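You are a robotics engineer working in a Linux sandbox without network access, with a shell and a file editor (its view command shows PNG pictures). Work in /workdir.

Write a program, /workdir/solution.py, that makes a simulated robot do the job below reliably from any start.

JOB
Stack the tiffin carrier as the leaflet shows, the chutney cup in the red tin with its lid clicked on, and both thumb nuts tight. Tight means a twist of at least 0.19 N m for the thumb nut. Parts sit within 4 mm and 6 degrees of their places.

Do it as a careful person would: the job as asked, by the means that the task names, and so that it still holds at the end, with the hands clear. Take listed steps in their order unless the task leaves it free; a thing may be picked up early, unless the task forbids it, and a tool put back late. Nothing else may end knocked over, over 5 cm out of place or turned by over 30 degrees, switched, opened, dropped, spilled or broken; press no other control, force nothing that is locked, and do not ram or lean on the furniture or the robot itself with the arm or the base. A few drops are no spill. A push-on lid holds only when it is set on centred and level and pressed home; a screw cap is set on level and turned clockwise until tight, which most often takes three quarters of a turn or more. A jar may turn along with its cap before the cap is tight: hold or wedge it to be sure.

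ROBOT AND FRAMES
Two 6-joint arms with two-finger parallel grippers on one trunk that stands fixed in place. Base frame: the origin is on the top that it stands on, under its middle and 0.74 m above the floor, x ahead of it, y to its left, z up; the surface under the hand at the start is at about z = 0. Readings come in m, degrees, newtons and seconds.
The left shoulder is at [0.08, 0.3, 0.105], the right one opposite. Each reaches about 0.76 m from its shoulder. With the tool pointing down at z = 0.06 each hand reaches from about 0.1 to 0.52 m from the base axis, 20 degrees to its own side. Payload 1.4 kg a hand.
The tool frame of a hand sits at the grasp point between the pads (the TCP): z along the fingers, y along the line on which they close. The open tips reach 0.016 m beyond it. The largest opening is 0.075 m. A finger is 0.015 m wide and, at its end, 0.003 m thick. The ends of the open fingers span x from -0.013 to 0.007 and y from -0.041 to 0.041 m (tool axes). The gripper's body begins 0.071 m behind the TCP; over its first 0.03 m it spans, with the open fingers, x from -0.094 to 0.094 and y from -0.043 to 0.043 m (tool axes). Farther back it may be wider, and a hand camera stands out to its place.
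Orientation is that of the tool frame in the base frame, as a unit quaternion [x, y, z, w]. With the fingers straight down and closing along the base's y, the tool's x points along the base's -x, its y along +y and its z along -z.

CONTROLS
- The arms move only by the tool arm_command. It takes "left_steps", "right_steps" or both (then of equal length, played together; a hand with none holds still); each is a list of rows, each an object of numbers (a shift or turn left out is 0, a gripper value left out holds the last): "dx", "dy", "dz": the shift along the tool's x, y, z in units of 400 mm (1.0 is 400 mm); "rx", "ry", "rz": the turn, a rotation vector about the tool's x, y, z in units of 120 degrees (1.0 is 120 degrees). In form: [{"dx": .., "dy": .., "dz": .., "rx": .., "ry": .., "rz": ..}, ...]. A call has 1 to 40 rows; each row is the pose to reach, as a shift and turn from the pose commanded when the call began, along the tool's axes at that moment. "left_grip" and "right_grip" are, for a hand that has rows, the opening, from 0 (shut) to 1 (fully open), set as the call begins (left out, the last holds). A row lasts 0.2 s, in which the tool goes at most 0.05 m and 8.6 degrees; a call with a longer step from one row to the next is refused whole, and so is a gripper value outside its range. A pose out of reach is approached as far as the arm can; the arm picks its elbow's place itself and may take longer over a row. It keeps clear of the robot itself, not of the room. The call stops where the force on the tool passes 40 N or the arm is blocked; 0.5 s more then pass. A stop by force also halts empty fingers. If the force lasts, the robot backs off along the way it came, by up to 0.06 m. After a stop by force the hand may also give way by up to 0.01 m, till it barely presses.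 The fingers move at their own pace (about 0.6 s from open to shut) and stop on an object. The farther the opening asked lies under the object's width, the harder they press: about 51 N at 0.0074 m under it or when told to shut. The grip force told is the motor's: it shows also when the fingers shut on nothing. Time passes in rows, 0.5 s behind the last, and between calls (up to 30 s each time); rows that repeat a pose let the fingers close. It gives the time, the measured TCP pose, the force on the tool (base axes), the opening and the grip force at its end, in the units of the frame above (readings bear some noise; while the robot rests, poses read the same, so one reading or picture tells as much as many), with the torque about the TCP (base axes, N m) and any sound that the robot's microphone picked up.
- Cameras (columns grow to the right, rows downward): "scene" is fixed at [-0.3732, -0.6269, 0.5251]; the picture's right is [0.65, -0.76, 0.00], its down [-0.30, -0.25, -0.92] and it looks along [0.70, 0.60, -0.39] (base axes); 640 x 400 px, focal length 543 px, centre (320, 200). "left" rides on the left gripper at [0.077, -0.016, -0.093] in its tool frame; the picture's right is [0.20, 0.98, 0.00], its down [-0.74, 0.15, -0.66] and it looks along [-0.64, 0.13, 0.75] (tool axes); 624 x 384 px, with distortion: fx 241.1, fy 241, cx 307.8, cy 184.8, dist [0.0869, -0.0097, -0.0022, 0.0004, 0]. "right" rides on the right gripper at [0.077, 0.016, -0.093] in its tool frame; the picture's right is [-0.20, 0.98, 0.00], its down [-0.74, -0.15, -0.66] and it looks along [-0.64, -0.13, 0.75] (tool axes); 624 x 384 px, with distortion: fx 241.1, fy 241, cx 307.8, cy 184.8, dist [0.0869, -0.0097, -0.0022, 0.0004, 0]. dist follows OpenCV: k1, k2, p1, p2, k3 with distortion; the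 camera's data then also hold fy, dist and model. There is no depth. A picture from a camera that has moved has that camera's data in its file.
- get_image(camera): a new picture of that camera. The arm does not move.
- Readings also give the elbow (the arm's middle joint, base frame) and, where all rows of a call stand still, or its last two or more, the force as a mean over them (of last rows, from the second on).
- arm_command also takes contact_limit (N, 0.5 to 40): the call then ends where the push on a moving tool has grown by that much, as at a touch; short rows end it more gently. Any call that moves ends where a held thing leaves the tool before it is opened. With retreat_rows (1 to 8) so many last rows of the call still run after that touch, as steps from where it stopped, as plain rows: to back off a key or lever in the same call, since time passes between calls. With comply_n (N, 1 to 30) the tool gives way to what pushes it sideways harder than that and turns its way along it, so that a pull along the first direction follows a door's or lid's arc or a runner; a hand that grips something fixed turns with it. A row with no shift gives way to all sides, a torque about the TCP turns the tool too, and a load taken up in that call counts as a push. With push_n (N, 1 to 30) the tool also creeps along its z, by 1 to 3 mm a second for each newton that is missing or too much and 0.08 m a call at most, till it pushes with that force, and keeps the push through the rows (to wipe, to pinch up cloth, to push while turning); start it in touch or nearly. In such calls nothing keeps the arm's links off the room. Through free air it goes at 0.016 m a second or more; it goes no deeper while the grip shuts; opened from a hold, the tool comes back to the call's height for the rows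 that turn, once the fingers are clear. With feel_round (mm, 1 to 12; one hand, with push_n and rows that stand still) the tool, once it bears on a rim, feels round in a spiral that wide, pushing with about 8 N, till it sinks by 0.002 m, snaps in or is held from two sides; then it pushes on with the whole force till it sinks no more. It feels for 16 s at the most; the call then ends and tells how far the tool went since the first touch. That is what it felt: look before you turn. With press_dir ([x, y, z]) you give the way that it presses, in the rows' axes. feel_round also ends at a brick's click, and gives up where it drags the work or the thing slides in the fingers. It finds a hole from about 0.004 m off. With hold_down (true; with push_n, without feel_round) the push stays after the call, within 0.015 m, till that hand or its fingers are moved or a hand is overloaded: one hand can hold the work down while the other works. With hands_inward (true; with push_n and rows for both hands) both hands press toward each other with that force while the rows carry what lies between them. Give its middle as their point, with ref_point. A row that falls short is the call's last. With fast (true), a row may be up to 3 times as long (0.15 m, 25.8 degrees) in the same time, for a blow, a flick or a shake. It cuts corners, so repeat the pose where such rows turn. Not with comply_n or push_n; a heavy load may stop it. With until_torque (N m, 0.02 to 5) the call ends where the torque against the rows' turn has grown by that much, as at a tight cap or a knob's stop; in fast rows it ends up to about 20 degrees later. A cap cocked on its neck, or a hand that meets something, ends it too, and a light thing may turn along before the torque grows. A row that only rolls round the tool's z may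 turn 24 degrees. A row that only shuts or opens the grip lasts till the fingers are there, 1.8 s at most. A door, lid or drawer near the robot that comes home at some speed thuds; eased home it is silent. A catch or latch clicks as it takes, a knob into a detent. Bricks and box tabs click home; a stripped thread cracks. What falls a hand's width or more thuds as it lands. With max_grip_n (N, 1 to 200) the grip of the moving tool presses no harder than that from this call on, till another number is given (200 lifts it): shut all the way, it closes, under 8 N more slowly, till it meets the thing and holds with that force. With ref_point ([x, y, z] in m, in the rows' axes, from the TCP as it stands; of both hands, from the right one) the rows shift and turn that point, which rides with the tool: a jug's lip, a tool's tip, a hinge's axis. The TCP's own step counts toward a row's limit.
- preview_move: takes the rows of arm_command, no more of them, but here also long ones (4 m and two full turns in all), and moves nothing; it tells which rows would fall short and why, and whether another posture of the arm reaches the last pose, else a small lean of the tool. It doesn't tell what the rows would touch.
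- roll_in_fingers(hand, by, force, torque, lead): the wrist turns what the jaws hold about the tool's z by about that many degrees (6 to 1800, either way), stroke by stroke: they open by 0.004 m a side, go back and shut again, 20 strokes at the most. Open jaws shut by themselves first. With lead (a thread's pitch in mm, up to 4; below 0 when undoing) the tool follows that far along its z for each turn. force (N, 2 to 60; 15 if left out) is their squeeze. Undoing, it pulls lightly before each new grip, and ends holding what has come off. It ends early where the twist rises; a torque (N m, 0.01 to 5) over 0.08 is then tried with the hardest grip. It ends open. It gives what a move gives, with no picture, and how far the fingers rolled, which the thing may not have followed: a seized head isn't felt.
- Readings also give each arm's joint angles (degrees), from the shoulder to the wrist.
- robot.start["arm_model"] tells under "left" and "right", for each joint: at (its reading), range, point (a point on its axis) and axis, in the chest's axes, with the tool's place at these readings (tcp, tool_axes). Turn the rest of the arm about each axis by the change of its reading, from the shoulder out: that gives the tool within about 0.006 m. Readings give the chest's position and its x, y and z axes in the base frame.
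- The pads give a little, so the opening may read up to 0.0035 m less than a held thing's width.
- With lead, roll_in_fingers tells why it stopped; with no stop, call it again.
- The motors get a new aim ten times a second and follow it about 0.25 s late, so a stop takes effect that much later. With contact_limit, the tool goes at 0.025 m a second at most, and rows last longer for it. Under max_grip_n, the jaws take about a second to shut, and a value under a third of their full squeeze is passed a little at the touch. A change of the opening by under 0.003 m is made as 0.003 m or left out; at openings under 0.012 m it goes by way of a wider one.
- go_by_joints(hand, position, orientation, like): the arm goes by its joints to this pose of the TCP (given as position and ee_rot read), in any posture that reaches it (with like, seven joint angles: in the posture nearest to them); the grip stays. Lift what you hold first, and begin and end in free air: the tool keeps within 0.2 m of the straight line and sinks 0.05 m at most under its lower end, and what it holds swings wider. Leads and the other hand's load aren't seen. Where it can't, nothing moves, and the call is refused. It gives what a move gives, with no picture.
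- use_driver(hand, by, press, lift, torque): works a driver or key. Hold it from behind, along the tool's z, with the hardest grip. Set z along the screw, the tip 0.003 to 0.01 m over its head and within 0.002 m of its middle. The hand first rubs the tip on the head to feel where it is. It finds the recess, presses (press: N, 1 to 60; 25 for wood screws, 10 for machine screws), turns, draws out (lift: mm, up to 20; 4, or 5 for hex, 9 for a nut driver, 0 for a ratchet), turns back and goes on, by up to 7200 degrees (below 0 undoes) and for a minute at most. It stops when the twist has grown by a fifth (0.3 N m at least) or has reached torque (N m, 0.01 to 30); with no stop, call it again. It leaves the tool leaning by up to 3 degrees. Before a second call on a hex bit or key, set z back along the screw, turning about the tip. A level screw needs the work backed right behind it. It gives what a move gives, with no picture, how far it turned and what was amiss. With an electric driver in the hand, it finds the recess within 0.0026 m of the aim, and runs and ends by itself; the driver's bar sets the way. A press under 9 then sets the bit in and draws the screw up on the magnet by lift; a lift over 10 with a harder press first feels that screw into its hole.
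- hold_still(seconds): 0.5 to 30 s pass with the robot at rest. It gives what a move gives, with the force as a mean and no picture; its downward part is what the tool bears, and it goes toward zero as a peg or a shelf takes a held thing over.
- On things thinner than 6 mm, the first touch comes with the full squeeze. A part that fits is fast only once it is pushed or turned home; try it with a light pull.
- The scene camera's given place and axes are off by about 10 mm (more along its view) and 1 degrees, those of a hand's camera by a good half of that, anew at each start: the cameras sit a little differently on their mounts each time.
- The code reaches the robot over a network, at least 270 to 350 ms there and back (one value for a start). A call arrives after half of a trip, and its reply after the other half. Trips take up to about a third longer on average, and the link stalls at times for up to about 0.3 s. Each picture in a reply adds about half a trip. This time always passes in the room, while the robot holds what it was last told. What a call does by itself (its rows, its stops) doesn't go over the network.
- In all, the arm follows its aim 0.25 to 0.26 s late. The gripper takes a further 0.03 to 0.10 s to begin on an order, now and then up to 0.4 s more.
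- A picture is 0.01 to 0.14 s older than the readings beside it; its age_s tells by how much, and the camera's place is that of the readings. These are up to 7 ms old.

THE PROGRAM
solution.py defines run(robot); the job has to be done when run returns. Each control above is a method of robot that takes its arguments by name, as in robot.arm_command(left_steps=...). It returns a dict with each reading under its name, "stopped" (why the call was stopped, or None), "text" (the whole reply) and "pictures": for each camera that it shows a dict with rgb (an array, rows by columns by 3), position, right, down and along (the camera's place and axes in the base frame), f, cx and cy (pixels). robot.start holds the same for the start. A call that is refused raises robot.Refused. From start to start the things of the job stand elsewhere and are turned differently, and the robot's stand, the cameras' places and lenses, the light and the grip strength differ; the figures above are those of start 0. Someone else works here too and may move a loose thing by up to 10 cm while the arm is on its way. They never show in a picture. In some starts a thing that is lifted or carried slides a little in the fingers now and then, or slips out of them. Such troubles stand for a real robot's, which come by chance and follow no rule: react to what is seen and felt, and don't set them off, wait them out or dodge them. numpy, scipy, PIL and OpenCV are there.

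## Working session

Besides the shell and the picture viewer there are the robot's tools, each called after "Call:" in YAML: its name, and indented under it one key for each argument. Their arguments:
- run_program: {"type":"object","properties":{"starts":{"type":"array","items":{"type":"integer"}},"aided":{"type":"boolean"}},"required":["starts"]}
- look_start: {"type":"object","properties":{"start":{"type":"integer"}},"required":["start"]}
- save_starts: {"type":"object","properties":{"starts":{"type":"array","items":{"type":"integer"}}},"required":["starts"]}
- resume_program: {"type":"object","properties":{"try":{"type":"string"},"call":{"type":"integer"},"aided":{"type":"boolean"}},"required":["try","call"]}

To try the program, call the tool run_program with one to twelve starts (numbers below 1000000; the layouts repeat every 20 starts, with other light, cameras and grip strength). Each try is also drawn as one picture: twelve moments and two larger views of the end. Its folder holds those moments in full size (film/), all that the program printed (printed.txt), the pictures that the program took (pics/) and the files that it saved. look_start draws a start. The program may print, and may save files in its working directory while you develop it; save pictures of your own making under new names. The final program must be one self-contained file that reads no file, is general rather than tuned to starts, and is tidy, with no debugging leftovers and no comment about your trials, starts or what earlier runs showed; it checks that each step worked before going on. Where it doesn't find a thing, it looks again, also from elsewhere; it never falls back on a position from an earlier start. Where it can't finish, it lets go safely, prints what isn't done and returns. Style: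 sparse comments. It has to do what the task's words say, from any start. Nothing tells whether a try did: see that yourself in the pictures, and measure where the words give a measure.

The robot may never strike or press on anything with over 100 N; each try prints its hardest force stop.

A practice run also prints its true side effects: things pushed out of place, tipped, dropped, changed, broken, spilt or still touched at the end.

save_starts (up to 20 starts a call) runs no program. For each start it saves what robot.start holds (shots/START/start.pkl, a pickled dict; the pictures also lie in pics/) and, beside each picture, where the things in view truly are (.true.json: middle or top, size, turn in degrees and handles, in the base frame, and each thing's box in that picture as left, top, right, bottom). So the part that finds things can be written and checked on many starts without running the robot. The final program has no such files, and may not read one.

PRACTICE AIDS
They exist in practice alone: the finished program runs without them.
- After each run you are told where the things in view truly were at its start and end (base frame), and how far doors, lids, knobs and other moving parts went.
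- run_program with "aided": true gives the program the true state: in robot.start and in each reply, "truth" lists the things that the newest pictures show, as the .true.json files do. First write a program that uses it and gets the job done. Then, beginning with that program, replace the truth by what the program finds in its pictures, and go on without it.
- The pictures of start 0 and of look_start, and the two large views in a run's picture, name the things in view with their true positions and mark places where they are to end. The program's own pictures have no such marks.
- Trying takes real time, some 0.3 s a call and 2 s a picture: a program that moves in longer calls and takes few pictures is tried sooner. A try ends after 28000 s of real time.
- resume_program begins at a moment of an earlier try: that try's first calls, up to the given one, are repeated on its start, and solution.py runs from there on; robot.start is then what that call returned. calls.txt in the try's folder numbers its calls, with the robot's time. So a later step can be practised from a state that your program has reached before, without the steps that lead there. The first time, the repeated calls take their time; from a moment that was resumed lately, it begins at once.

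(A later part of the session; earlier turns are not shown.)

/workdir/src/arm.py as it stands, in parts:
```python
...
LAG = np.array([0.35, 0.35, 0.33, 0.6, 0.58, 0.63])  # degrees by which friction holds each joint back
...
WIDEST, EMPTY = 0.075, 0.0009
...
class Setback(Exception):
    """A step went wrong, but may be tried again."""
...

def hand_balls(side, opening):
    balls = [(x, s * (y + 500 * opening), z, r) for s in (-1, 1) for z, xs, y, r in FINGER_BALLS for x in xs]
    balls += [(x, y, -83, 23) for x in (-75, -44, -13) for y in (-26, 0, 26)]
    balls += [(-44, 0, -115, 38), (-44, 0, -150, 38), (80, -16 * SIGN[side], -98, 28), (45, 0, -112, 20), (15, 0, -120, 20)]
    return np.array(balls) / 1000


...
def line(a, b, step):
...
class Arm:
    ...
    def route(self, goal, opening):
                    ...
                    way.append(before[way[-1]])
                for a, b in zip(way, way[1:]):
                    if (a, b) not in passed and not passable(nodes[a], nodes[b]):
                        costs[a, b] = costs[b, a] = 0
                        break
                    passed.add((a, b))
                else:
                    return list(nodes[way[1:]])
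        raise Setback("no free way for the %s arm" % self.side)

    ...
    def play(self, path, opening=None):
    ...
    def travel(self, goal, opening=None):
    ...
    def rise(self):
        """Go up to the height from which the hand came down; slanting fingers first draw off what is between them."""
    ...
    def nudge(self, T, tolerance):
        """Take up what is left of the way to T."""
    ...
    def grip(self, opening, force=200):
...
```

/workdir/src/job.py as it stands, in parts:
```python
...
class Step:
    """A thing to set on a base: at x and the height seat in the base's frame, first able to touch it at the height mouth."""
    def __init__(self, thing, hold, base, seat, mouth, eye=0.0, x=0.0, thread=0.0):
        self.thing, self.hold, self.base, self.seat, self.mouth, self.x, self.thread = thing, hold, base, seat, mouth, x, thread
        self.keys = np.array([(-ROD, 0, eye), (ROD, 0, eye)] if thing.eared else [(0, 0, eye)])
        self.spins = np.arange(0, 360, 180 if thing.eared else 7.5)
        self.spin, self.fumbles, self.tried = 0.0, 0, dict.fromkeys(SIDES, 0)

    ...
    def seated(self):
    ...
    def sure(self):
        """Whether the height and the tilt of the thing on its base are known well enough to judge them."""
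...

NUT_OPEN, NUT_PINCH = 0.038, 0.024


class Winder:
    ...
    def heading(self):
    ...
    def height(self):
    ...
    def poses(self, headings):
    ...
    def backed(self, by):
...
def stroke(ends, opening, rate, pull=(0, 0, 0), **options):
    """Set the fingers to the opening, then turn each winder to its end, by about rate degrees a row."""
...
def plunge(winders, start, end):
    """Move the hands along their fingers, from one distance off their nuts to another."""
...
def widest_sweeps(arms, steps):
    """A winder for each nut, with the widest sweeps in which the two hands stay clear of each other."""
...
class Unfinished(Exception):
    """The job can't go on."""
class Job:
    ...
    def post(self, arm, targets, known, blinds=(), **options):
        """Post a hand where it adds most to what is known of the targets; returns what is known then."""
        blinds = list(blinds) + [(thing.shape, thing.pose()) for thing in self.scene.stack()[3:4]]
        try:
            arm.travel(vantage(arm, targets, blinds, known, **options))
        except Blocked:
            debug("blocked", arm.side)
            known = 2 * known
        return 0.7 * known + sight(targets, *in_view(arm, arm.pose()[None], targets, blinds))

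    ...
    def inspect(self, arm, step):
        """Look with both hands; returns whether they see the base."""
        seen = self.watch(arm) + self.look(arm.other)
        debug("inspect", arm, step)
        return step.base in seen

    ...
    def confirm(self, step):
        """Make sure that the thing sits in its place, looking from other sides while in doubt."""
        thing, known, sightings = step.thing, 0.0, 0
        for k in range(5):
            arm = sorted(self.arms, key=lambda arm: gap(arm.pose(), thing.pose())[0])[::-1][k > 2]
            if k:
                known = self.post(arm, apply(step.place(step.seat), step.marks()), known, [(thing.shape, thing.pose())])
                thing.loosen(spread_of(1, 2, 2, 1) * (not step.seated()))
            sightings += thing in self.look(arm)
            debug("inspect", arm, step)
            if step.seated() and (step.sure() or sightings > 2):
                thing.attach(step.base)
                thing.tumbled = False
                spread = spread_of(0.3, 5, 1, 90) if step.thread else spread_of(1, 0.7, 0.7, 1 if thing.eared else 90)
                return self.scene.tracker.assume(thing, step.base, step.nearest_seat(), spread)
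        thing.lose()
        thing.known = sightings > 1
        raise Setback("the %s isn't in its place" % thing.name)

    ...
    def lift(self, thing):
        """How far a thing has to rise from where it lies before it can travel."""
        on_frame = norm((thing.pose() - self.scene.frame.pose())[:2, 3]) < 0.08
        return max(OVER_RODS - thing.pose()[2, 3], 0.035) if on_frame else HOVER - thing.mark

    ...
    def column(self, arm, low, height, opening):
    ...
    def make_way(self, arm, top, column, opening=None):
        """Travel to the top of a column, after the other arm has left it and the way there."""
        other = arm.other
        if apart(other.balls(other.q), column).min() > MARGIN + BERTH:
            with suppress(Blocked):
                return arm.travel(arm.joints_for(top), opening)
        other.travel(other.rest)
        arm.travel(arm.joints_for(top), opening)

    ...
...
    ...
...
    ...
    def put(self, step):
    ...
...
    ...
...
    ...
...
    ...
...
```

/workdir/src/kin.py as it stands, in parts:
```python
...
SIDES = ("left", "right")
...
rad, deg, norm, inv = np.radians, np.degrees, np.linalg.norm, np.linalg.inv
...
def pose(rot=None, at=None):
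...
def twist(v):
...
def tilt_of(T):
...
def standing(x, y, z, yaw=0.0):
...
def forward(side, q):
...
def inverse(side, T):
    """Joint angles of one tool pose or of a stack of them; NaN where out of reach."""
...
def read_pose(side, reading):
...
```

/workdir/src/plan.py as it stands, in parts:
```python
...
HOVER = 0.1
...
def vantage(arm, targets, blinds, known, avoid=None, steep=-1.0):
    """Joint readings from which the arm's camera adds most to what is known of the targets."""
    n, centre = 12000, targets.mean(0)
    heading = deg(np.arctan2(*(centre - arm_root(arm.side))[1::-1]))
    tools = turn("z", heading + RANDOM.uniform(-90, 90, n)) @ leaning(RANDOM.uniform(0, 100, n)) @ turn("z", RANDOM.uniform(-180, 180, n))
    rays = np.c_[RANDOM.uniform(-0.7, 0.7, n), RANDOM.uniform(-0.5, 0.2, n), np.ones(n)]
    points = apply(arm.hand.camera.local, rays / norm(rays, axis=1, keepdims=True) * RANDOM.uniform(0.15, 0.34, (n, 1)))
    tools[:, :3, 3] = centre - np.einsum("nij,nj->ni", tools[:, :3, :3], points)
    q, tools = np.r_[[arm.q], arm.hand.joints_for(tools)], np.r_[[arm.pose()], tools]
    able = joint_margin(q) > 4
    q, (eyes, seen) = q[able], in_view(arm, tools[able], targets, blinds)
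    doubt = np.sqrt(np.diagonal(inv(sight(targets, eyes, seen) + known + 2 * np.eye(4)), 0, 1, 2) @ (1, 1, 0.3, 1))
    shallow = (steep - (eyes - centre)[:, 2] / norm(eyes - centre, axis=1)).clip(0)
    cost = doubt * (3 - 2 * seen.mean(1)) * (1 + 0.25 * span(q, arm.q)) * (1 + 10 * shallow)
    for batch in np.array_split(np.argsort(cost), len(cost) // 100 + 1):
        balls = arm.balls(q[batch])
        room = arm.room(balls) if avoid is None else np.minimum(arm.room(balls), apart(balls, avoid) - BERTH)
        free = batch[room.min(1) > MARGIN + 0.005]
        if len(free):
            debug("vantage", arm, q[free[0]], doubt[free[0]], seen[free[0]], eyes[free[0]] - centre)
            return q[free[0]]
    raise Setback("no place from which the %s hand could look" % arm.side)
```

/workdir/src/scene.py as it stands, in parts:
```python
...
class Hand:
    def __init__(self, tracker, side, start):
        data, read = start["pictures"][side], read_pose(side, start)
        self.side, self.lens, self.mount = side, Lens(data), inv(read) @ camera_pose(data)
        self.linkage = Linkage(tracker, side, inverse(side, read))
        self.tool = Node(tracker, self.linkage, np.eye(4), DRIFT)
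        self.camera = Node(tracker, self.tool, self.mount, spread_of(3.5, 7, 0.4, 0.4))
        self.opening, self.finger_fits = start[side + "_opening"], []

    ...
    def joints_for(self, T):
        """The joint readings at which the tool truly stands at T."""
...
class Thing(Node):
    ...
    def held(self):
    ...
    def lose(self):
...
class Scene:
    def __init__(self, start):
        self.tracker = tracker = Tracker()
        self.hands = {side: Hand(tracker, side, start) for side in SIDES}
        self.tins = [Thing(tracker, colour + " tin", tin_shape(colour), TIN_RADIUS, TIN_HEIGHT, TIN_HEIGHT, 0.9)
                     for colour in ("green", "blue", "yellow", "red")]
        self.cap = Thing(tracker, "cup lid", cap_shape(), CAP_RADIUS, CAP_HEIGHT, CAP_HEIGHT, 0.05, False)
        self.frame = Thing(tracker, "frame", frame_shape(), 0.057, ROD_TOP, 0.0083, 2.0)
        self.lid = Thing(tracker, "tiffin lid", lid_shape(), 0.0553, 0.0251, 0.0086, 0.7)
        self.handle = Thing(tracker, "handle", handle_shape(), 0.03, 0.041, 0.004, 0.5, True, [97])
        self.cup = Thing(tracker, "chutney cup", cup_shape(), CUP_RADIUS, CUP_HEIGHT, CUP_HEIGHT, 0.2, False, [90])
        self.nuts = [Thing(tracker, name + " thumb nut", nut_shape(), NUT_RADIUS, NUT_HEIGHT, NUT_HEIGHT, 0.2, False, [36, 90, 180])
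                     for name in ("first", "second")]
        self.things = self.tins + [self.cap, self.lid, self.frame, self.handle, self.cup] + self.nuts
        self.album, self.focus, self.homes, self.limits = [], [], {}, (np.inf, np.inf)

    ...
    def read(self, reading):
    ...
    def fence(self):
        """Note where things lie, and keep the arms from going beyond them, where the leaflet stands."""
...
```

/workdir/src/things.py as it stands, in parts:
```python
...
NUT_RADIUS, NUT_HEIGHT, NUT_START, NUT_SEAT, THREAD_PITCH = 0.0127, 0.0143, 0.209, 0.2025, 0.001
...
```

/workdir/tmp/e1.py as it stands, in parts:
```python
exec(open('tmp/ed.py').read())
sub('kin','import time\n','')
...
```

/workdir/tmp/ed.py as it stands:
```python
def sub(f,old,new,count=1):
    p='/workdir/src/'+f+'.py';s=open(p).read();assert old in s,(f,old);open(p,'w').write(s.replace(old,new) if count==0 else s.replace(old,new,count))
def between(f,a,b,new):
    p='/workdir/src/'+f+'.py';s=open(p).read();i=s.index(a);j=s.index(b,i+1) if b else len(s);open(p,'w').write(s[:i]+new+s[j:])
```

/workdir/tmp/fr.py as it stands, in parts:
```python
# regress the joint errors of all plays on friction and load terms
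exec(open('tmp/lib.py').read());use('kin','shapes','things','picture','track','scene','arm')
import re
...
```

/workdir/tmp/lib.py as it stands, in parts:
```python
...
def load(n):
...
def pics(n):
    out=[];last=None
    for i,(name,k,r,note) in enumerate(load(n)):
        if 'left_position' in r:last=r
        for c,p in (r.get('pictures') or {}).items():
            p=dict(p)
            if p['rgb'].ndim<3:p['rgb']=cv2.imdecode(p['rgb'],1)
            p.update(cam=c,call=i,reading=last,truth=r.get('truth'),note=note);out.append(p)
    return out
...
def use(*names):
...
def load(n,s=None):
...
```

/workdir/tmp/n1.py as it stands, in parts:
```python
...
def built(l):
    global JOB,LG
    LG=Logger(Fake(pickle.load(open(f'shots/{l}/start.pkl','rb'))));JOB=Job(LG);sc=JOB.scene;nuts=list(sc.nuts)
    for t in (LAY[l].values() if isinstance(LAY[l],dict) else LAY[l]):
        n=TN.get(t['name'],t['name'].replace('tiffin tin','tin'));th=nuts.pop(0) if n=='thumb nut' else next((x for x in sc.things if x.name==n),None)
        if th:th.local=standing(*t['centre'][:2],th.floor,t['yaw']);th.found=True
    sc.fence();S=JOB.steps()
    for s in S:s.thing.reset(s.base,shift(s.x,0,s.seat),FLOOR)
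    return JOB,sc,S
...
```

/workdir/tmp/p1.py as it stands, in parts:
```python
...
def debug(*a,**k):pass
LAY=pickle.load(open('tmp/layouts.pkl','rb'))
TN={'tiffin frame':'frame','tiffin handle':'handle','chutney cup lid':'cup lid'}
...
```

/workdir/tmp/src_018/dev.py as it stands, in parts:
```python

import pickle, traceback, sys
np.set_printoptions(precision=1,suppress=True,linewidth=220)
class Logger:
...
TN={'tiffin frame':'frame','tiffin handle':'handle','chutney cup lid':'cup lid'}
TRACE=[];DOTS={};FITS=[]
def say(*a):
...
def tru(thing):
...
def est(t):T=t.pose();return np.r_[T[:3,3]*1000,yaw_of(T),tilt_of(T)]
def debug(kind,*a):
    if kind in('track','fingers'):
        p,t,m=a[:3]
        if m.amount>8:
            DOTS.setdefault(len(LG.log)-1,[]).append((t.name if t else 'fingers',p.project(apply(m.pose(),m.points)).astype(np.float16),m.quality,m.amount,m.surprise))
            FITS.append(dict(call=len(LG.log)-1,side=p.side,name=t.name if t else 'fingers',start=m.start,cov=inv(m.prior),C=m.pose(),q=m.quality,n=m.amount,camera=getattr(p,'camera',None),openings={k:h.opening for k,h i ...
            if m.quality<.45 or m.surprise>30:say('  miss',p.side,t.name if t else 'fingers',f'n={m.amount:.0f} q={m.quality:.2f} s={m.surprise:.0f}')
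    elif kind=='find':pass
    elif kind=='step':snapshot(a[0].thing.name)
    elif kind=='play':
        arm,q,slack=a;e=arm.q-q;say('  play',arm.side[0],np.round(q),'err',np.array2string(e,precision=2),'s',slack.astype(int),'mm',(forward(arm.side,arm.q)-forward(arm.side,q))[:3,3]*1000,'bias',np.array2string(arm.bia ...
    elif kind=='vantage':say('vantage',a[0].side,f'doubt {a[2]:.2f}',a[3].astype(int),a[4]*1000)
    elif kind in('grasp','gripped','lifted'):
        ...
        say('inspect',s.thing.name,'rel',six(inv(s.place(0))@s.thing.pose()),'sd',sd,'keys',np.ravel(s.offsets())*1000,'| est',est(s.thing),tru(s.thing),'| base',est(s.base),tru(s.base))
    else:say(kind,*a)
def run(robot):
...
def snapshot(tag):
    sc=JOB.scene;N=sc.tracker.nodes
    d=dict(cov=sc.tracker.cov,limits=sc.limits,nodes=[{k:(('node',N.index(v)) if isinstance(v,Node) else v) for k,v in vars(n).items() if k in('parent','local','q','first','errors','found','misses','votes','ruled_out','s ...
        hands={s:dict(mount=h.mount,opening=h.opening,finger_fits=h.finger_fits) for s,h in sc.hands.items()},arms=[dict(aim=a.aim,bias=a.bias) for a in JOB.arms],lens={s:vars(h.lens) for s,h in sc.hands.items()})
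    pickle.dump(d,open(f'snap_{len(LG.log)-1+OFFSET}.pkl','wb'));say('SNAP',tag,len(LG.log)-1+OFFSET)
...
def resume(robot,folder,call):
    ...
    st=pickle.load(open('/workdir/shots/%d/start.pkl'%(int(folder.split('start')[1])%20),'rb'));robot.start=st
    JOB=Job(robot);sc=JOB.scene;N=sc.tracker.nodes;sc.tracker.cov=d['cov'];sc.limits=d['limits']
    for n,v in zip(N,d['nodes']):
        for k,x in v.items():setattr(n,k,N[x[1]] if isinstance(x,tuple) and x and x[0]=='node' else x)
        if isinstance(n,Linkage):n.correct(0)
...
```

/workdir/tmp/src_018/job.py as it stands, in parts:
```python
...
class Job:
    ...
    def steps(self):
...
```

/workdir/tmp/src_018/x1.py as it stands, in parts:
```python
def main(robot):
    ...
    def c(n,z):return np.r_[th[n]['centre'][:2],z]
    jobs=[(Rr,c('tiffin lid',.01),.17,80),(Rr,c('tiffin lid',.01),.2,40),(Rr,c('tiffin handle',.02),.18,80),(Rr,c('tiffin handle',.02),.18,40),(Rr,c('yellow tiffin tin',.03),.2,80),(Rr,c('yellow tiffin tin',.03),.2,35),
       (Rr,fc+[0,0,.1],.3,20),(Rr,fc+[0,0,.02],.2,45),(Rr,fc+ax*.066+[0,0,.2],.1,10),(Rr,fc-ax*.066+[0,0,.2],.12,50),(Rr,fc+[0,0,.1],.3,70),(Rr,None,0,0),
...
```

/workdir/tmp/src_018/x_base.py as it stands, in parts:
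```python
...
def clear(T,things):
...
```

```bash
                raise Setback("the %s has been moved" % thing.name)
            arm.settle(drawn_off(thing.pose() @ grasp, 0.03))
            self.look(arm, self.scene.things)
            if gap(arm.pose(), drawn_off(thing.pose() @ grasp, 0.03))[0] < 0.002:
                break
        arm.slide(thing.pose() @ grasp, 0.03)
        arm.nudge(thing.pose() @ grasp, 0.0018)
        debug("grasp", arm, thing, grasp)
        local = inv(arm.pose()) @ thing.pose()
        if not max(hold.width - 0.0035, EMPTY) < arm.grip(0, hold.force) < hold.width + 0.003:
            arm.grip(hold.gape)
            thing.loosen(spread_of(4, 2, 0, 4 * thing.eared))
            raise Setback("the fingers didn't get the %s" % thing.name)
        thing.reset(arm.hand.tool, shift(0, (inv(grasp) - local)[1, 3], 0) @ local, spread_of(2, 2, 3, 3 if thing.eared else 0.3))
        arm.rise()
        self.watch(arm)
        debug("lifted", arm, thing, grasp)

    def fetch(self, step):
        """Take the thing in a hold that can set it in place, by way of a better berth if it lies badly."""
        for bearable in (4, 7, 12, np.inf):
            cost, arm, grasp = self.choose(step)
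            if cost < bearable:
                self.pick(arm, step, grasp)
                return arm
            cost, arm, grasp = self.relay(step)
            if cost < bearable + 8:
                self.pick(arm, step, grasp)
                self.set_aside(arm, step)
        step.thing.known = False
        raise Setback("no hand can take the %s to its place" % step.thing.name)

    # ---- placing

    def set_aside(self, arm, step):
        thing = step.thing
        berths, unfit = self.berths(thing)
        cost = unfit + strain(arm, berths @ inv(thing.local), 0.06, step.hold.loose, [thing])
        if not np.isfinite(cost).any():
            raise Setback("there is no room to set the %s down" % thing.name)
        berth = berths[cost.argmin()]
        low = berth @ inv(thing.local)
        self.make_way(arm, raised(low, 0.06), self.column(arm, low, 0.06, step.hold.loose))
        self.watch(arm)
        arm.slide(raised(berth @ inv(thing.local), -0.002), 0.03)
        arm.grip(step.hold.loose)
        thing.reset(None, berth, spread_of(3, 2, 3, 3 * thing.eared))
        thing.tumbled = True
        arm.rise()
        if thing not in self.look(arm):
            thing.known = False
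            raise Setback("the %s has rolled away" % thing.name)

    def bring(self, arm, step):
        cost = step.strain(arm, step.tool(step.seat, step.spins))
        if np.isinf(cost.min()):
            raise Setback("the %s can't be set in place as it is held" % step.thing.name)
        step.spin = step.spins[cost.argmin()]
        self.make_way(arm, step.tool(step.top()), self.shaft(arm, step))

    def align(self, arm, step, height, tolerance, tries):
        for i in range(tries):
            arm.settle(step.tool(height))
            self.inspect(arm, step)
            beside, heights = step.offsets()
            if beside.max() < tolerance * (1 + 0.25 * i) and np.abs(heights - height).max() < 0.003:
                return

    def jostled(self, arm, step):
        """Look again after the thing may have touched its base."""
        step.thing.loosen(spread_of(1, 1.5, 2, 1))
        self.scene.frame.loosen(spread_of(1, 0, 0, 0.8))
        self.inspect(arm, step)

    def insert(self, arm, step):
        poised, frame = step.mouth + 0.005, self.scene.frame
        known = self.assist(arm, step, None)
        if not self.inspect(arm, step):
            frame.loosen(spread_of(15, 0, 0, 8))
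            known = self.assist(arm, step, known)
            if not self.inspect(arm, step):
                frame.known = bool(self.scene.stack())
                raise Setback("the %s isn't where it was" % step.base.name)
        if step.offsets()[0].max() > 0.025:
            raise Setback("the %s has been moved" % step.base.name)
        if step.offsets()[0].max() > 0.004:
            self.align(arm, step, step.top(), 0.003, 4)
        arm.slide(step.tool(poised + 0.007), 0.04, 0)
        self.align(arm, step, poised, 0.0015, 2)
        for _ in range(3):
            known = self.assist(arm, step, known)
            self.inspect(arm, step)
            if step.offsets()[0].max() > 0.0006:
                self.align(arm, step, poised, 0.0006, 5)
            for depth in (0.012, 0.022):
                arm.slide(raised(arm.pose(), max(step.mouth - depth, step.seat - depth / 4) - step.offsets()[1].mean()), 0.008)
                self.jostled(arm, step)
                beside, heights = step.offsets()
                if heights.max() < max(step.mouth - 0.006, step.seat + 0.002) and beside.max() < 0.005:
                    return
                if heights.max() > step.mouth - 0.001 or beside.max() > 0.005:
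                    break
            arm.slide(raised(arm.pose(), poised + 0.002 - step.offsets()[1].min()), 0.02, 0)
            step.thing.loosen(spread_of(1, 1.5, 2, 1))
            frame.loosen(spread_of(1, 0, 0, 0.8))
            self.align(arm, step, poised, 0.0015, 2)
        raise Setback("the %s doesn't go in" % step.thing.name)

    def lower(self, arm, step):
        if step.offsets()[1].mean() > step.seat + 0.016:
            arm.slide(step.tool(step.seat + 0.012), 0.04, 0)
        arm.slide(step.tool(step.seat - 0.003), 0.012)
        self.scene.frame.loosen(spread_of(2, 0, 0, 1.5))
        self.jostled(arm, step)

    def start_thread(self, arm, step):
        """Give the nut that is still in the hand a first turn, so that it takes the thread."""
        first = yaw_of(step.thing.pose())
        winder, headings = Winder(arm, step, inv(step.thing.local), first, first), first - np.arange(0, 95, 5.0)
        able = strain(arm, winder.poses(headings[1:]), step.top() - step.seat, NUT_OPEN, [step.thing]) < 6
        headings = headings[:np.cumprod(able).sum() + 1]
        swept = arm.balls(arm.joints_for(winder.poses(headings)), NUT_OPEN).reshape(-1, 4)
        if apart(arm.other.balls(arm.other.q), swept).min() < BERTH + 0.005:
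            arm.other.travel(arm.other.rest)
        debug("note first stroke", headings[0] - headings[-1])
        stroke({winder: headings[-1]}, None, 5, (0, 0, -0.002))
        self.scene.frame.loosen(spread_of(1.5, 0, 0, 1.5))

    def release(self, arm, step):
        thing = step.thing
        arm.grip(NUT_OPEN if step.thread else step.hold.loose)
        thing.reset(step.base, step.nearest_seat(), spread_of(2, 3, 4, 1.5 * thing.eared))
        self.scene.frame.loosen(spread_of(1, 0, 0, 1))
        arm.slide(drawn_off(arm.pose(), min(0.028, step.top() - step.seat)), 0.05)
        self.look(arm)
        arm.rise()

    def press_cap(self, step):
        """Press on the middle of the cup's lid with shut fingers, harder each time, until it snaps."""
        cap, options = step.thing, []

        def touching(style):
            return shift(*apply(cap.pose(), (0, 0, CAP_HEIGHT))) @ style

        for arm in self.arms:
            heading = deg(np.arctan2(*(cap.pose()[:3, 3] - arm_root(arm.side))[1::-1]))
            styles = turn("z", heading) @ leaning(np.arange(10, 46, 5.0)) @ shift(*-FINGERTIP)
            cost = strain(arm, touching(styles), 0.06, 0.0, [cap]) + np.arange(len(styles)) * 0.2
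            options.append((cost.min() + 3 * gap(arm.pose(), cap.pose())[0], arm, styles[cost.argmin()]))
        _, arm, style = min(options, key=lambda option: option[0])
        self.make_way(arm, raised(touching(style), 0.06), self.column(arm, touching(style), 0.06, 0.0), 0.0)
        for force in (30, 42, 58):
            for _ in range(2):
                arm.settle(raised(touching(style), 0.008))
                self.look(arm)
            arm.slide(raised(touching(style), -0.001), 0.01)
            arm.press(force)
            debug("pressed", force, arm.heard)
            cap.loosen(spread_of(1, 2, 2, 0))
            self.scene.frame.loosen(spread_of(1.5, 0, 0, 1))
            arm.slide(raised(arm.pose(), 0.012), 0.03)
            self.look(arm)
            if self.snapped():
                break
        arm.rise()

    def snapped(self):
        return any("snap" in arm.heard for arm in self.arms)

    def put(self, step):
        thing, scene = step.thing, self.scene
        scene.focus = [thing, step.base]
        if not scene.frame.known:
            self.search(scene.frame)
        if not thing.known:
            over_base = norm((thing.pose() - step.base.pose())[:2, 3]) < 0.1
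            self.search(thing, [step.base.pose() @ step.nearest_seat(), thing.pose()] if over_base else [])
        if thing.held() or not step.seated():
            arm = next((arm for arm in self.arms if arm.held()), None) or self.fetch(step)
            self.bring(arm, step)
            self.arms[0].heard = self.arms[1].heard = ""
            self.insert(arm, step)
            if step.thread:
                self.start_thread(arm, step)
            else:
                self.lower(arm, step)
            self.release(arm, step)
        self.confirm(step)
        if thing is scene.cap and not self.snapped():
            self.press_cap(step)
            self.confirm(step)
            if not self.snapped():
                thing.lose()
                thing.known, thing.local = True, raised(thing.local, 0.004)
                raise Setback("the cup's lid doesn't click")

    # ---- fastening

    def follow(self, arm):
        """Keep track of the carrier, which the hands may have shifted."""
        scene = self.scene
        for spread in (1, 6):
            scene.frame.loosen(spread_of(spread, 0, 0, spread))
            if len(self.look(arm, scene.stack()[-3:] + scene.nuts)) > 1:
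                return
        raise Setback("the carrier is out of sight")

    def run_down(self, winders):
        """Spin both nuts down at once with a light pinch, steering the carrier back to where it stood."""
        frame = self.scene.frame
        home = frame.pose()[:3, 3]
        for i in range(int(1.6 * 360 * winders[0].step.thread / THREAD_PITCH / (winders[0].first - winders[0].last))):
            high = [winder for winder in winders if winder.height() > NUT_SEAT + 0.0006]
            if not high:
                return
            stroke({winder: winder.first for winder in high}, NUT_OPEN, 7)
            self.follow(high[i % len(high)].arm)
            pull = np.clip(0.2 * (home - frame.pose()[:3, 3]), -0.0015, 0.0015) * (1, 1, 0) - 0.0015 * UP * (i < 2)
            stroke({winder: winder.last for winder in high}, NUT_PINCH, 5, pull)
            for winder in high:
                winder.turned(0.93 * (winder.first - winder.last))
            debug("wound", winders)
        raise Setback("a nut doesn't go down")

    def twist(self, winder, torque, rate):
        """Turn one nut with a firm grip until its twist has grown by the torque; returns how far it went."""
        total, half = 0, min(winder.first - winder.last, 32 * rate) / 2
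        middle = (winder.first + winder.last) / 2
        while total < 720:
            stroke({winder: middle + half}, NUT_OPEN, 7)
            self.follow(winder.arm)
            winder.arm.nudge(winder.poses(middle + half), 0.001)
            if abs(winder.arm.grip(0, 30) - 2 * NUT_RADIUS) > 0.003:
                raise Setback("the fingers didn't get the %s" % winder.step.thing.name)
            start, stopped = winder.heading(), ""
            try:
                stroke({winder: middle - half}, None, rate, until_torque=torque)
            except Stopped as stop:
                stopped = str(stop)
            total += max(start - winder.heading(), half * (not stopped))
            winder.turned(start - winder.heading())
            debug("twisted", winder, torque, total, stopped)
            if "torque" in stopped:
                return total
            if stopped:
                break
        raise Setback("the %s doesn't get tight" % winder.step.thing.name)

    def tighten(self, winders):
        """Snug both nuts, then tighten them in turn until neither gives; the idle hand steadies the carrier."""
        for winder in winders:
            self.twist(winder, 0.12, 3)
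        for _ in range(5):
            if max([self.twist(winder, TIGHT, 1.2) for winder in winders]) < 15:
                return
        raise Setback("the nuts keep giving")

    def fasten(self, steps):
        scene = self.scene
        if any(step.tried["fastening"] if False else step.fumbles < 0 for step in steps):
            pass
        scene.focus = []
        winders = widest_sweeps(self.arms, steps)
        debug("note sweeps", [(w.step.x, w.first, w.last, round(180 - tilt_of(w.style))) for w in winders])
        first, second = winders
        self.make_way(first.arm, first.backed(0.035), first.arm.balls(first.arm.joints_for(first.backed(0.035)), NUT_OPEN), NUT_OPEN)
        second.arm.travel(second.arm.joints_for(second.backed(0.035)), NUT_OPEN)
        for start, end in ((0.035, 0.018), (0.018, 0)):
            for arm in self.arms:
                self.follow(arm)
            plunge(winders, start, end)
        self.run_down(winders)
        self.tighten(winders)
        debug("probe", winders)
        stroke({winder: (winder.first + winder.last) / 2 for winder in winders}, NUT_OPEN, 5)
        plunge(winders, 0, 0.035)
        for arm in self.arms:
            self.follow(arm)
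        if not all(step.seated() for step in self.steps[-4:]) or max(winder.height() for winder in winders) > NUT_SEAT + 0.002:
            raise Setback("the nuts aren't down on the handle")
E
```

```text
(no output)
```

```bash
cd /workdir && cat > tmp/e2.py <<'E'
exec(open('tmp/ed.py').read())
sub('arm','''def hand_balls''','''class Blocked(Setback):
    """There is no room for a move."""


def hand_balls''')
sub('arm','raise Setback("no free way','raise Blocked("no free way')
sub('plan','raise Setback("no place from','raise Blocked("no place from')
between('job','''        try:
            arm.travel(vantage''','        return 0.7 * known','''        with suppress(Blocked):
            arm.travel(vantage(arm, targets, blinds, known, **options))
''')
sub('job','self.spin, self.fumbles, self.tried = 0.0, 0, dict.fromkeys(SIDES, 0)','self.spin, self.fumbles, self.tried, self.redo = 0.0, 0, dict.fromkeys(SIDES, 0), False')
sub('job','''returns whether they see the base."""''','''returns whether they see the carrier."""''')
sub('job','return step.base in seen','return any(thing is not step.thing for thing in seen)')
sub('job','if step.seated() and (step.sure() or sightings > 2):','if sightings and step.seated() and (step.sure() or sightings > 2):')
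sub('job','else HOVER - thing.mark','else HOVER - thing.height')
sub('job','NUT_OPEN, NUT_PINCH = 0.038, 0.024','NUT_OPEN, NUT_PINCH = 0.038, 0.024\nSNUG, TIGHT = 0.12, 0.25')
sub('job','self.twist(winder, 0.12, 3)','self.twist(winder, SNUG, 3)')
sub('job','if thing.held() or not step.seated():','if thing.held() or step.redo or not step.seated():')
sub('job','''            self.arms[0].heard = self.arms[1].heard = ""
''','''            step.redo, arm.heard, arm.other.heard = False, "", ""
''')
between('job','''            if not self.snapped():
                thing.lose()''','    # ---- fastening','''            if not self.snapped():
                step.redo = True
                raise Setback("the cup's lid doesn't click")

''')
sub('job','''            debug("wound", winders)
''','''            debug("wound", winders)
        for winder in high:
            winder.step.thing.lose()
''')
sub('job','''            stroke({winder: middle + half}, NUT_OPEN, 7)
''','''            winder.arm.grip(NUT_OPEN)
            stroke({winder: middle + half}, None, 7)
''')
sub('job','''> 0.003:
                raise Setback("the fingers didn't get the %s" % winder''','''> 0.003:
                winder.step.thing.lose()
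                raise Setback("the fingers didn't get the %s" % winder''')
between('job','    def fasten(',None,'''    def fasten(self, steps):
        for step in steps:
            self.put(step)
        self.scene.focus = []
        first, second = winders = widest_sweeps(self.arms, steps)
        debug("note sweeps", [(w.step.x, w.first, w.last, round(180 - tilt_of(w.style))) for w in winders])
        self.make_way(first.arm, first.backed(0.035), self.column(first.arm, first.backed(0.035), 0, NUT_OPEN), NUT_OPEN)
        second.arm.travel(second.arm.joints_for(second.backed(0.035)), NUT_OPEN)
        for start, end in ((0.035, 0.018), (0.018, 0)):
            for arm in self.arms:
                self.follow(arm)
            plunge(winders, start, end)
        self.run_down(winders)
        self.tighten(winders)
        debug("probe", winders)
        for arm in self.arms:
            arm.grip(NUT_OPEN)
        stroke({winder: (winder.first + winder.last) / 2 for winder in winders}, None, 5)
        plunge(winders, 0, 0.035)
        for arm in self.arms:
            self.follow(arm)
        debug("wound", winders)
        if not all(step.seated() for step in self.steps[-4:]) or max(winder.height() for winder in winders) > NUT_SEAT + 0.0025:
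            raise Setback("the nuts aren't down on the handle")

    # ---- seeing it through

    def recover(self, patience=1):
        """Get the hands clear; a thing that has been fumbled too often is set down to be taken afresh."""
        for arm in self.arms:
            if not arm.held() and arm.hand.opening > EMPTY and arm.reading[arm.side + "_grip_force"] > 2:
                arm.grip(arm.hand.opening + 0.012)
            with suppress(Setback):
                arm.rise()
        for step in self.steps:
            if step.thing.held():
                step.fumbles += 1
                if step.fumbles > patience:
                    self.set_aside(self.holder(), step)
                    step.fumbles = 0

    def holder(self):
        return next((arm for arm in self.arms if arm.held()), None)

    def persist(self, action, *arguments):
        """Repeat an action, from wherever the last attempt left things, until it has worked."""
        for attempt in range(7):
            try:
                if attempt:
                    self.recover()
                return action(*arguments)
            except (Setback, self.robot.Refused) as setback:
                debug("setback", setback)
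                reason = str(setback)
        raise Unfinished(reason)

    def withdraw(self):
        self.recover(patience=0)
        for arm in sorted(self.arms, key=lambda arm: -arm.pose()[2, 3]):
            arm.travel(arm.rest)

    def run(self):
        tasks = [("setting the %s in place" % step.thing.name, self.put, step) for step in self.steps]
        tasks.append(("tightening the nuts", self.fasten, self.steps[-2:]))
        try:
            self.persist(self.survey)
            for thing in self.scene.things:
                if not thing.known:
                    with suppress(Unfinished):
                        self.persist(self.search, thing)
            while tasks:
                debug("step", tasks[0][0])
                self.persist(*tasks[0][1:])
                del tasks[0]
            print("The carrier is stacked and both nuts are tight.")
        except Unfinished as reason:
            print("Stopped, since %s. Not done: %s." % (reason, ", ".join(task[0] for task in tasks)))
        try:
            self.persist(self.withdraw)
        except Unfinished as reason:
            print("The hands aren't back at rest, since %s." % reason)
''')
sub('job','next((arm for arm in self.arms if arm.held()), None) or self.fetch','self.holder() or self.fetch')
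# ---- dev
sub('dev',"snapshot(a[0].thing.name)","snapshot(a[0].replace('setting the ','').replace(' in place',''))")
sub('dev',"    else:say(kind,*a)",'''    elif kind=='wound':
        sc=JOB.scene;say('wound',*[f"{w.arm.side[0]} h {w.height()*1000:.1f} {tru(w.step.thing)} {wrench(w.arm)}" for w in a[0]],'| frame',est(sc.frame),tru(sc.frame))
    elif kind=='twisted':
        w=a[0];say('note twisted',w.arm.side[0],a[1],f'{a[2]:.1f}',a[3][:40],f'h {w.height()*1000:.1f}',tru(w.step.thing),wrench(w.arm),'frame',tru(JOB.scene.frame))
    elif kind=='probe':PROBE and probe(a[0])
    else:say(kind,*a)
def wrench(arm):
    r=[x[2] for x in LG.log[-6:] if arm.side+'_torque' in x[2]];r=next((x for x in r[-2:] if x.get('stopped')),r[-1])
    return f"F{np.array(r[arm.side+'_contact_force'])} Tz {r[arm.side+'_torque'][2]:.2f} o {r[arm.side+'_opening']*1000:.1f} g {r[arm.side+'_grip_force']:.0f}"
PROBE=0.9
def probe(winders):
    for w in winders:
        arm=w.arm;mid=(w.first+w.last)/2+12;arm.grip(NUT_OPEN);stroke({w:mid},None,7);JOB.follow(arm);arm.nudge(w.poses(mid),.001);arm.grip(0);h0=w.heading()
        say('note probe start',arm.side[0],wrench(arm),tru(w.step.thing),tru(JOB.scene.frame))
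        for k in range(1,11):
            arm.play(arm.joints_for(w.poses(h0-2.*k+np.array([1,0,0,0.]))));s=wrench(arm);LG.get_image(camera=arm.side)
            say('note probe',-2*k,f'{w.heading()-h0:.1f}',s,tru(w.step.thing),tru(JOB.scene.frame))
            if abs(arm.reading[arm.side+'_torque'][2])>PROBE:break
        arm.grip(NUT_OPEN);arm.grip(NUT_PINCH)''')
sub('dev',"'found','misses','votes','ruled_out','spin'","'known','tumbled','misses','votes'")
sub('dev',"limits=sc.limits,","limits=sc.limits,homes=sc.homes,")
sub('dev',"sc.limits=d['limits']","sc.limits=d['limits'];sc.homes=d.get('homes',{})")
sub('dev',"setattr(n,k,","setattr(n,{'found':'known'}.get(k,k),")
sub('dev',"dict(aim=a.aim,bias=a.bias)","dict(aim=a.aim,bias=a.bias,perch=a.perch)")
sub('dev',"import pickle, traceback, sys","import pickle, traceback, sys, time")
sub('dev',"q=m.quality,n=m.amount,","q=m.quality,n=m.amount,colour=m.colour,")
E
python tmp/e2.py && cat > tmp/fake.py <<'E'
# fake.py layouts... : control flow and planning with an ideal arm and no pictures
exec(open('tmp/lib.py').read());use('kin','shapes','things','picture','track','scene','arm','plan','job','dev')
import os,json
LAY=pickle.load(open('tmp/layouts.pkl','rb'));PROBE=0
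class Fake:
    Refused=KeyError
    def __init__(s,start):s.start=start;s.r={k:v for k,v in start.items() if k!='pictures'};s.aim={h:read_pose(h,start) for h in SIDES};s.r.update(text='',stopped=None);s.t=0;s.n=0
    def go_by_joints(s,hand,**k):s.aim[hand]=read_pose(hand,s.r);return dict(s.r,time_s=s.t)
    def get_image(s,**k):return dict(text='')
    def arm_command(s,**k):
        stopped=None;s.n+=1
        for h in SIDES:
            if h+'_steps' in k:
                rows=k[h+'_steps'];assert 1<=len(rows)<=40;n=len(rows);q=inverse(h,read_pose(h,s.r))
                if 'until_torque' in k:rows=rows[:6];stopped='the torque grew'
                for row in rows:
                    v=np.array([row.get(c,0) for c in('dx','dy','dz','rx','ry','rz')]);assert np.abs(v).max()<=1
                    T=s.aim[h]@twist(v*np.repeat([.4,rad(120)],3));a=inverse(h,T);assert np.isfinite(a).all()
                    q=np.clip(q,a-LAG,a+LAG)
                s.aim[h]=T;T=forward(h,q);s.r[h+'_position']=T[:3,3];s.r[h+'_ee_rot']=Rotation.from_matrix(T[:3,:3]).as_quat()
                if h+'_grip' in k:
                    o=k[h+'_grip']*.075;s.r[h+'_opening']=o if o or n>1 else WID[0]
        s.t+=.2*n+.8
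        return dict(s.r,time_s=s.t,stopped=stopped,heard='snap' if PRESSED else '')
WID=[.003];PRESSED=[]
def look(arm,things):
    LG._r.t+=1;return [t for t in things if t.known]
Arm.look=look;Step.sure=lambda s:True
_press=Arm.press
def press(arm,f):PRESSED.append(1);_press(arm,f);PRESSED.clear()
Arm.press=press
def setup(l,jiggle=0):
    global JOB,LG
    TRACE.clear();LG=Logger(Fake(pickle.load(open(f'shots/{l}/start.pkl','rb'))));JOB=Job(LG);sc=JOB.scene;nuts=list(sc.nuts)
    for t in (LAY[l].values() if isinstance(LAY[l],dict) else LAY[l]):
        n=TN.get(t['name'],t['name'].replace('tiffin tin','tin'));th=nuts.pop(0) if n=='thumb nut' else next((x for x in sc.things if x.name==n),None)
        if th:th.local=standing(*t['centre'][:2],th.floor,t['yaw']);th.known=True
    sc.frame.local=sc.frame.local@standing(*np.random.normal(size=2)*.01*jiggle,0,np.random.normal()*5*jiggle)
    for a in JOB.arms:a.play(line(a.q,a.rest,.03))
    sc.fence();JOB.survey=lambda:None
    return JOB,sc
def snapshot(tag):WID[0]=next((s.hold.width for s in JOB.steps if s.thing.name==tag),.0254);say('SNAP',tag)
def report(l,t0):
    f=lambda x:x.split('[')[1][:-1].replace('np.float64','').replace('(','').replace(')','').replace(', ','/').replace('inf','-')
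    print(l,f'sim {LG._r.t:.0f}s cpu {time.time()-t0:.0f}s',[x.split(None,2)[2][:60] for x in TRACE if 'setback' in x],' '.join('R'*('relay' in x)+f(x) for x in TRACE if 'choose' in x or 'relay' in x),'|',*[x.split('note ')[1].replace('np.float64','').replace('first stroke','fs') for x in TRACE if 'note first' in x or 'note sweeps' in x],flush=True)
    open(f'tmp/fake_{l}.txt','w').write('\n'.join(TRACE))
def trial(f):
    try:f()
    except Exception:print('  !',repr(sys.exception()),[f'{f.name}:{f.lineno}' for f in traceback.extract_tb(sys.exception().__traceback__)[1:]])
#MAIN
for l in eval('['+sys.argv[1]+']'):
    t0=time.time();setup(l,len(sys.argv)>2);trial(JOB.run);report(l,t0)
E
export OMP_NUM_THREADS=1; python tmp/fake.py 5,12
```

```text
The carrier is stacked and both nuts are tight.
5 sim 1070s cpu 21s [] -/1.49 1.39/7.35 5.65/1.38 1.0/- 0.55/1.42 2.25/3.51 6.63/0.49 -/1.32 1.19/2.31 1.27/2.37 | fs 80.0 fs 75.0 sweeps [(-0.066, (-30.0), (-105.0), 60), (0.066, (-255.0), (-330.0), 45)]
The carrier is stacked and both nuts are tight.
12 sim 1153s cpu 19s [] -/1.09 1.64/6.11 8.89/1.41 1.3/6.61 0.68/0.77 2.28/2.55 -/0.41 15.61/- R16.43/2.83 8.64/1.29 1.27/1.5 5.13/1.29 | fs 85.0 fs 80.0 sweeps [(-0.066, (-25.0), (-105.0), 50), (0.066, (-270.0), (-350.0), 40)]
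```

```bash
cd /workdir && export OMP_NUM_THREADS=1; (python tmp/fake.py "*range(10)" j > tmp/o1.txt 2>&1 &) ; python tmp/fake.py "*range(10,20)" j > tmp/o2.txt 2>&1; sleep 20; cat tmp/o1.txt tmp/o2.txt | grep -v "^The carrier" | sed 's/[()]//g; s/\.0,/,/g; s/0.066/+/g' | cut -c1-250
```

```text
0 sim 1133s cpu 17s [] -/1.5 1.39/- 3.3/1.5 1.1/- 0.68/5.53 2.26/4.79 -/0.82 13.62/1.5 1.74/3.89 1.27/3.67 | fs 59.999999999999986 fs 75.0 sweeps [+, -20, -75, 55, -+, -270, -325, 50]
1 sim 1192s cpu 19s [] -/1.49 1.59/5.39 12.31/1.49 1.81/5.83 1.56/0.99 3.06/2.55 -/1.07 -/1.45 -/1.75 1.39/1.39 | fs 75.0 fs 75.0 sweeps [+, -5, -45, 50, -+, -275, -315, 50]
2 sim 1149s cpu 26s [] -/1.39 1.12/10.82 4.01/1.39 1.3/- 0.68/- 2.28/4.79 3.69/0.82 -/1.58 1.27/7.02 1.46/3.01 | fs 75.0 fs 70.0 sweeps [-+, -350, -450, 45, +, -260, -360, 50]
3 sim 1178s cpu 21s [] -/1.24 1.71/4.73 9.73/1.41 1.34/4.8 1.57/0.69 2.37/2.42 -/0.36 -/1.27 1.33/1.46 -/1.41 | fs 65.0 fs 80.0 sweeps [-+, -5, -105, 45, +, -275, -375, 40]
4 sim 1057s cpu 24s [] -/1.14 2.55/5.4 -/1.91 1.14/4.63 0.68/0.86 2.25/2.46 -/0.81 -/1.34 1.41/1.96 1.23/1.35 | fs 70.0 fs 70.0 sweeps [+, -10, -120, 50, -+, -265, -375, 40]
5 sim 1067s cpu 19s [] -/1.49 1.39/7.35 5.65/1.38 1.0/- 0.56/1.42 2.25/3.51 6.93/0.49 -/1.32 1.19/2.31 1.28/2.37 | fs 75.0 fs 75.0 sweeps [-+, -20, -95, 55, +, -255, -330, 45]
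6 sim 1089s cpu 30s [] -/1.24 1.14/10.82 3.7/1.3 0.92/- 0.55/- 2.25/- 4.41/0.74 -/1.45 1.27/3.89 1.2/3.78 | fs 75.0 fs 75.0 sweeps [+, -350, -460, 35, -+, -250, -360, 50]
7 sim 1224s cpu 38s [] -/1.39 1.64/3.5 -/1.54 1.59/3.48 1.29/0.55 2.37/2.25 -/0.49 -/1.34 6.99/1.2 1.27/1.24 | fs 80.0 fs 75.0 sweeps [+, -15, -90, 55, -+, -270, -345, 50]
8 sim 1204s cpu 19s [] -/1.44 1.56/6.05 -/1.44 1.67/5.83 1.29/0.86 2.37/2.55 -/0.74 -/1.4 1.32/2.07 6.85/1.57 | fs 65.0 fs 75.0 sweeps [-+, -35, -95, 60, +, -270, -330, 50]
9 sim 1126s cpu 15s [] -/1.49 1.41/- 4.25/1.49 0.9/- 0.55/4.22 2.25/4.28 3.52/0.49 15.3/1.32 1.21/3.67 1.27/3.1 | fs 75.0 fs 85.0 sweeps [-+, -5, -80, 50, +, -250, -325, 50]
10 sim 1195s cpu 32s [] -/1.14 1.26/7.57 5.88/1.26 1.39/9.34 0.97/2.2 2.28/3.39 -/0.49 -/1.41 3.02/2.37 1.27/2.71 | fs 85.0 fs 80.0 sweeps [+, -0, -100, 50, -+, -270, -370, 40]
11 sim 1244s cpu 46s [] -/1.09 1.29/- 8.46/1.97 1.12/4.27 0.68/0.64 2.28/2.52 -/0.39 -/1.33 1.27/1.27 4.12/1.94 | fs 85.0 fs 70.0 sweeps [-+, -10, -115, 40, +, -275, -380, 35]
12 sim 1132s cpu 33s [] -/1.09 1.49/5.61 8.42/1.49 1.14/5.61 0.68/0.77 2.28/2.55 -/0.36 16.9/6.29 R17.82/2.83 8.59/1.31 1.27/1.5 3.9/1.29 | fs 90.0 fs 75.0 sweeps [-+, -20, -110, 50, +, -265, -355, 45]
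13 sim 1106s cpu 18s [] -/1.24 1.24/13.98 3.9/1.24 1.0/- 0.59/3.78 2.25/4.7 3.31/0.49 15.72/1.41 1.42/4.13 1.2/2.95 | fs 80.0 fs 75.0 sweeps [+, -355, -460, 45, -+, -260, -365, 45]
14 sim 1152s cpu 14s [] -/1.49 1.89/5.42 10.25/1.49 1.59/7.3 3.01/1.07 3.31/2.55 -/0.64 -/1.36 -/1.71 1.39/1.57 | fs 70.0 fs 85.0 sweeps [+, -30, -100, 50, -+, -275, -345, 50]
15 sim 1185s cpu 25s [] -/1.24 1.39/4.84 9.67/1.24 1.3/5.24 1.26/0.66 2.37/2.51 -/0.36 -/1.27 1.27/1.8 8.7/1.47 | fs 70.0 fs 75.0 sweeps [-+, -5, -105, 45, +, -275, -375, 35]
16 sim 1180s cpu 17s [] -/1.24 -/2.79 -/1.16 -/1.8 -/0.55 -/2.25 -/0.86 -/1.37 -/1.27 -/1.19 | fs 75.0 fs 80.0 sweeps [-+, -20, -80, 60, +, -285, -345, 40]
17 sim 1268s cpu 16s [] -/1.5 1.5/2.63 -/1.6 1.81/2.05 1.56/0.72 3.21/2.25 -/0.89 -/1.5 -/1.24 1.58/2.06 | fs 75.0 fs 65.0 sweeps [+, -55, -105, 55, -+, -290, -340, 25]
18 sim 1299s cpu 21s [] -/1.39 1.09/3.45 -/1.56 1.49/3.11 0.68/0.56 2.28/2.25 -/0.74 -/1.4 1.39/1.31 1.57/1.19 | fs 70.0 fs 80.0 sweeps [+, -45, -110, 50, -+, -285, -350, 50]
19 sim 1326s cpu 19s [] -/1.39 1.2/3.45 -/1.4 1.64/3.3 0.97/0.56 2.37/2.25 -/0.89 -/1.35 2.69/1.21 1.39/1.27 | fs 80.0 fs 80.0 sweeps [-+, -40, -100, 50, +, -280, -340, 50]
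```

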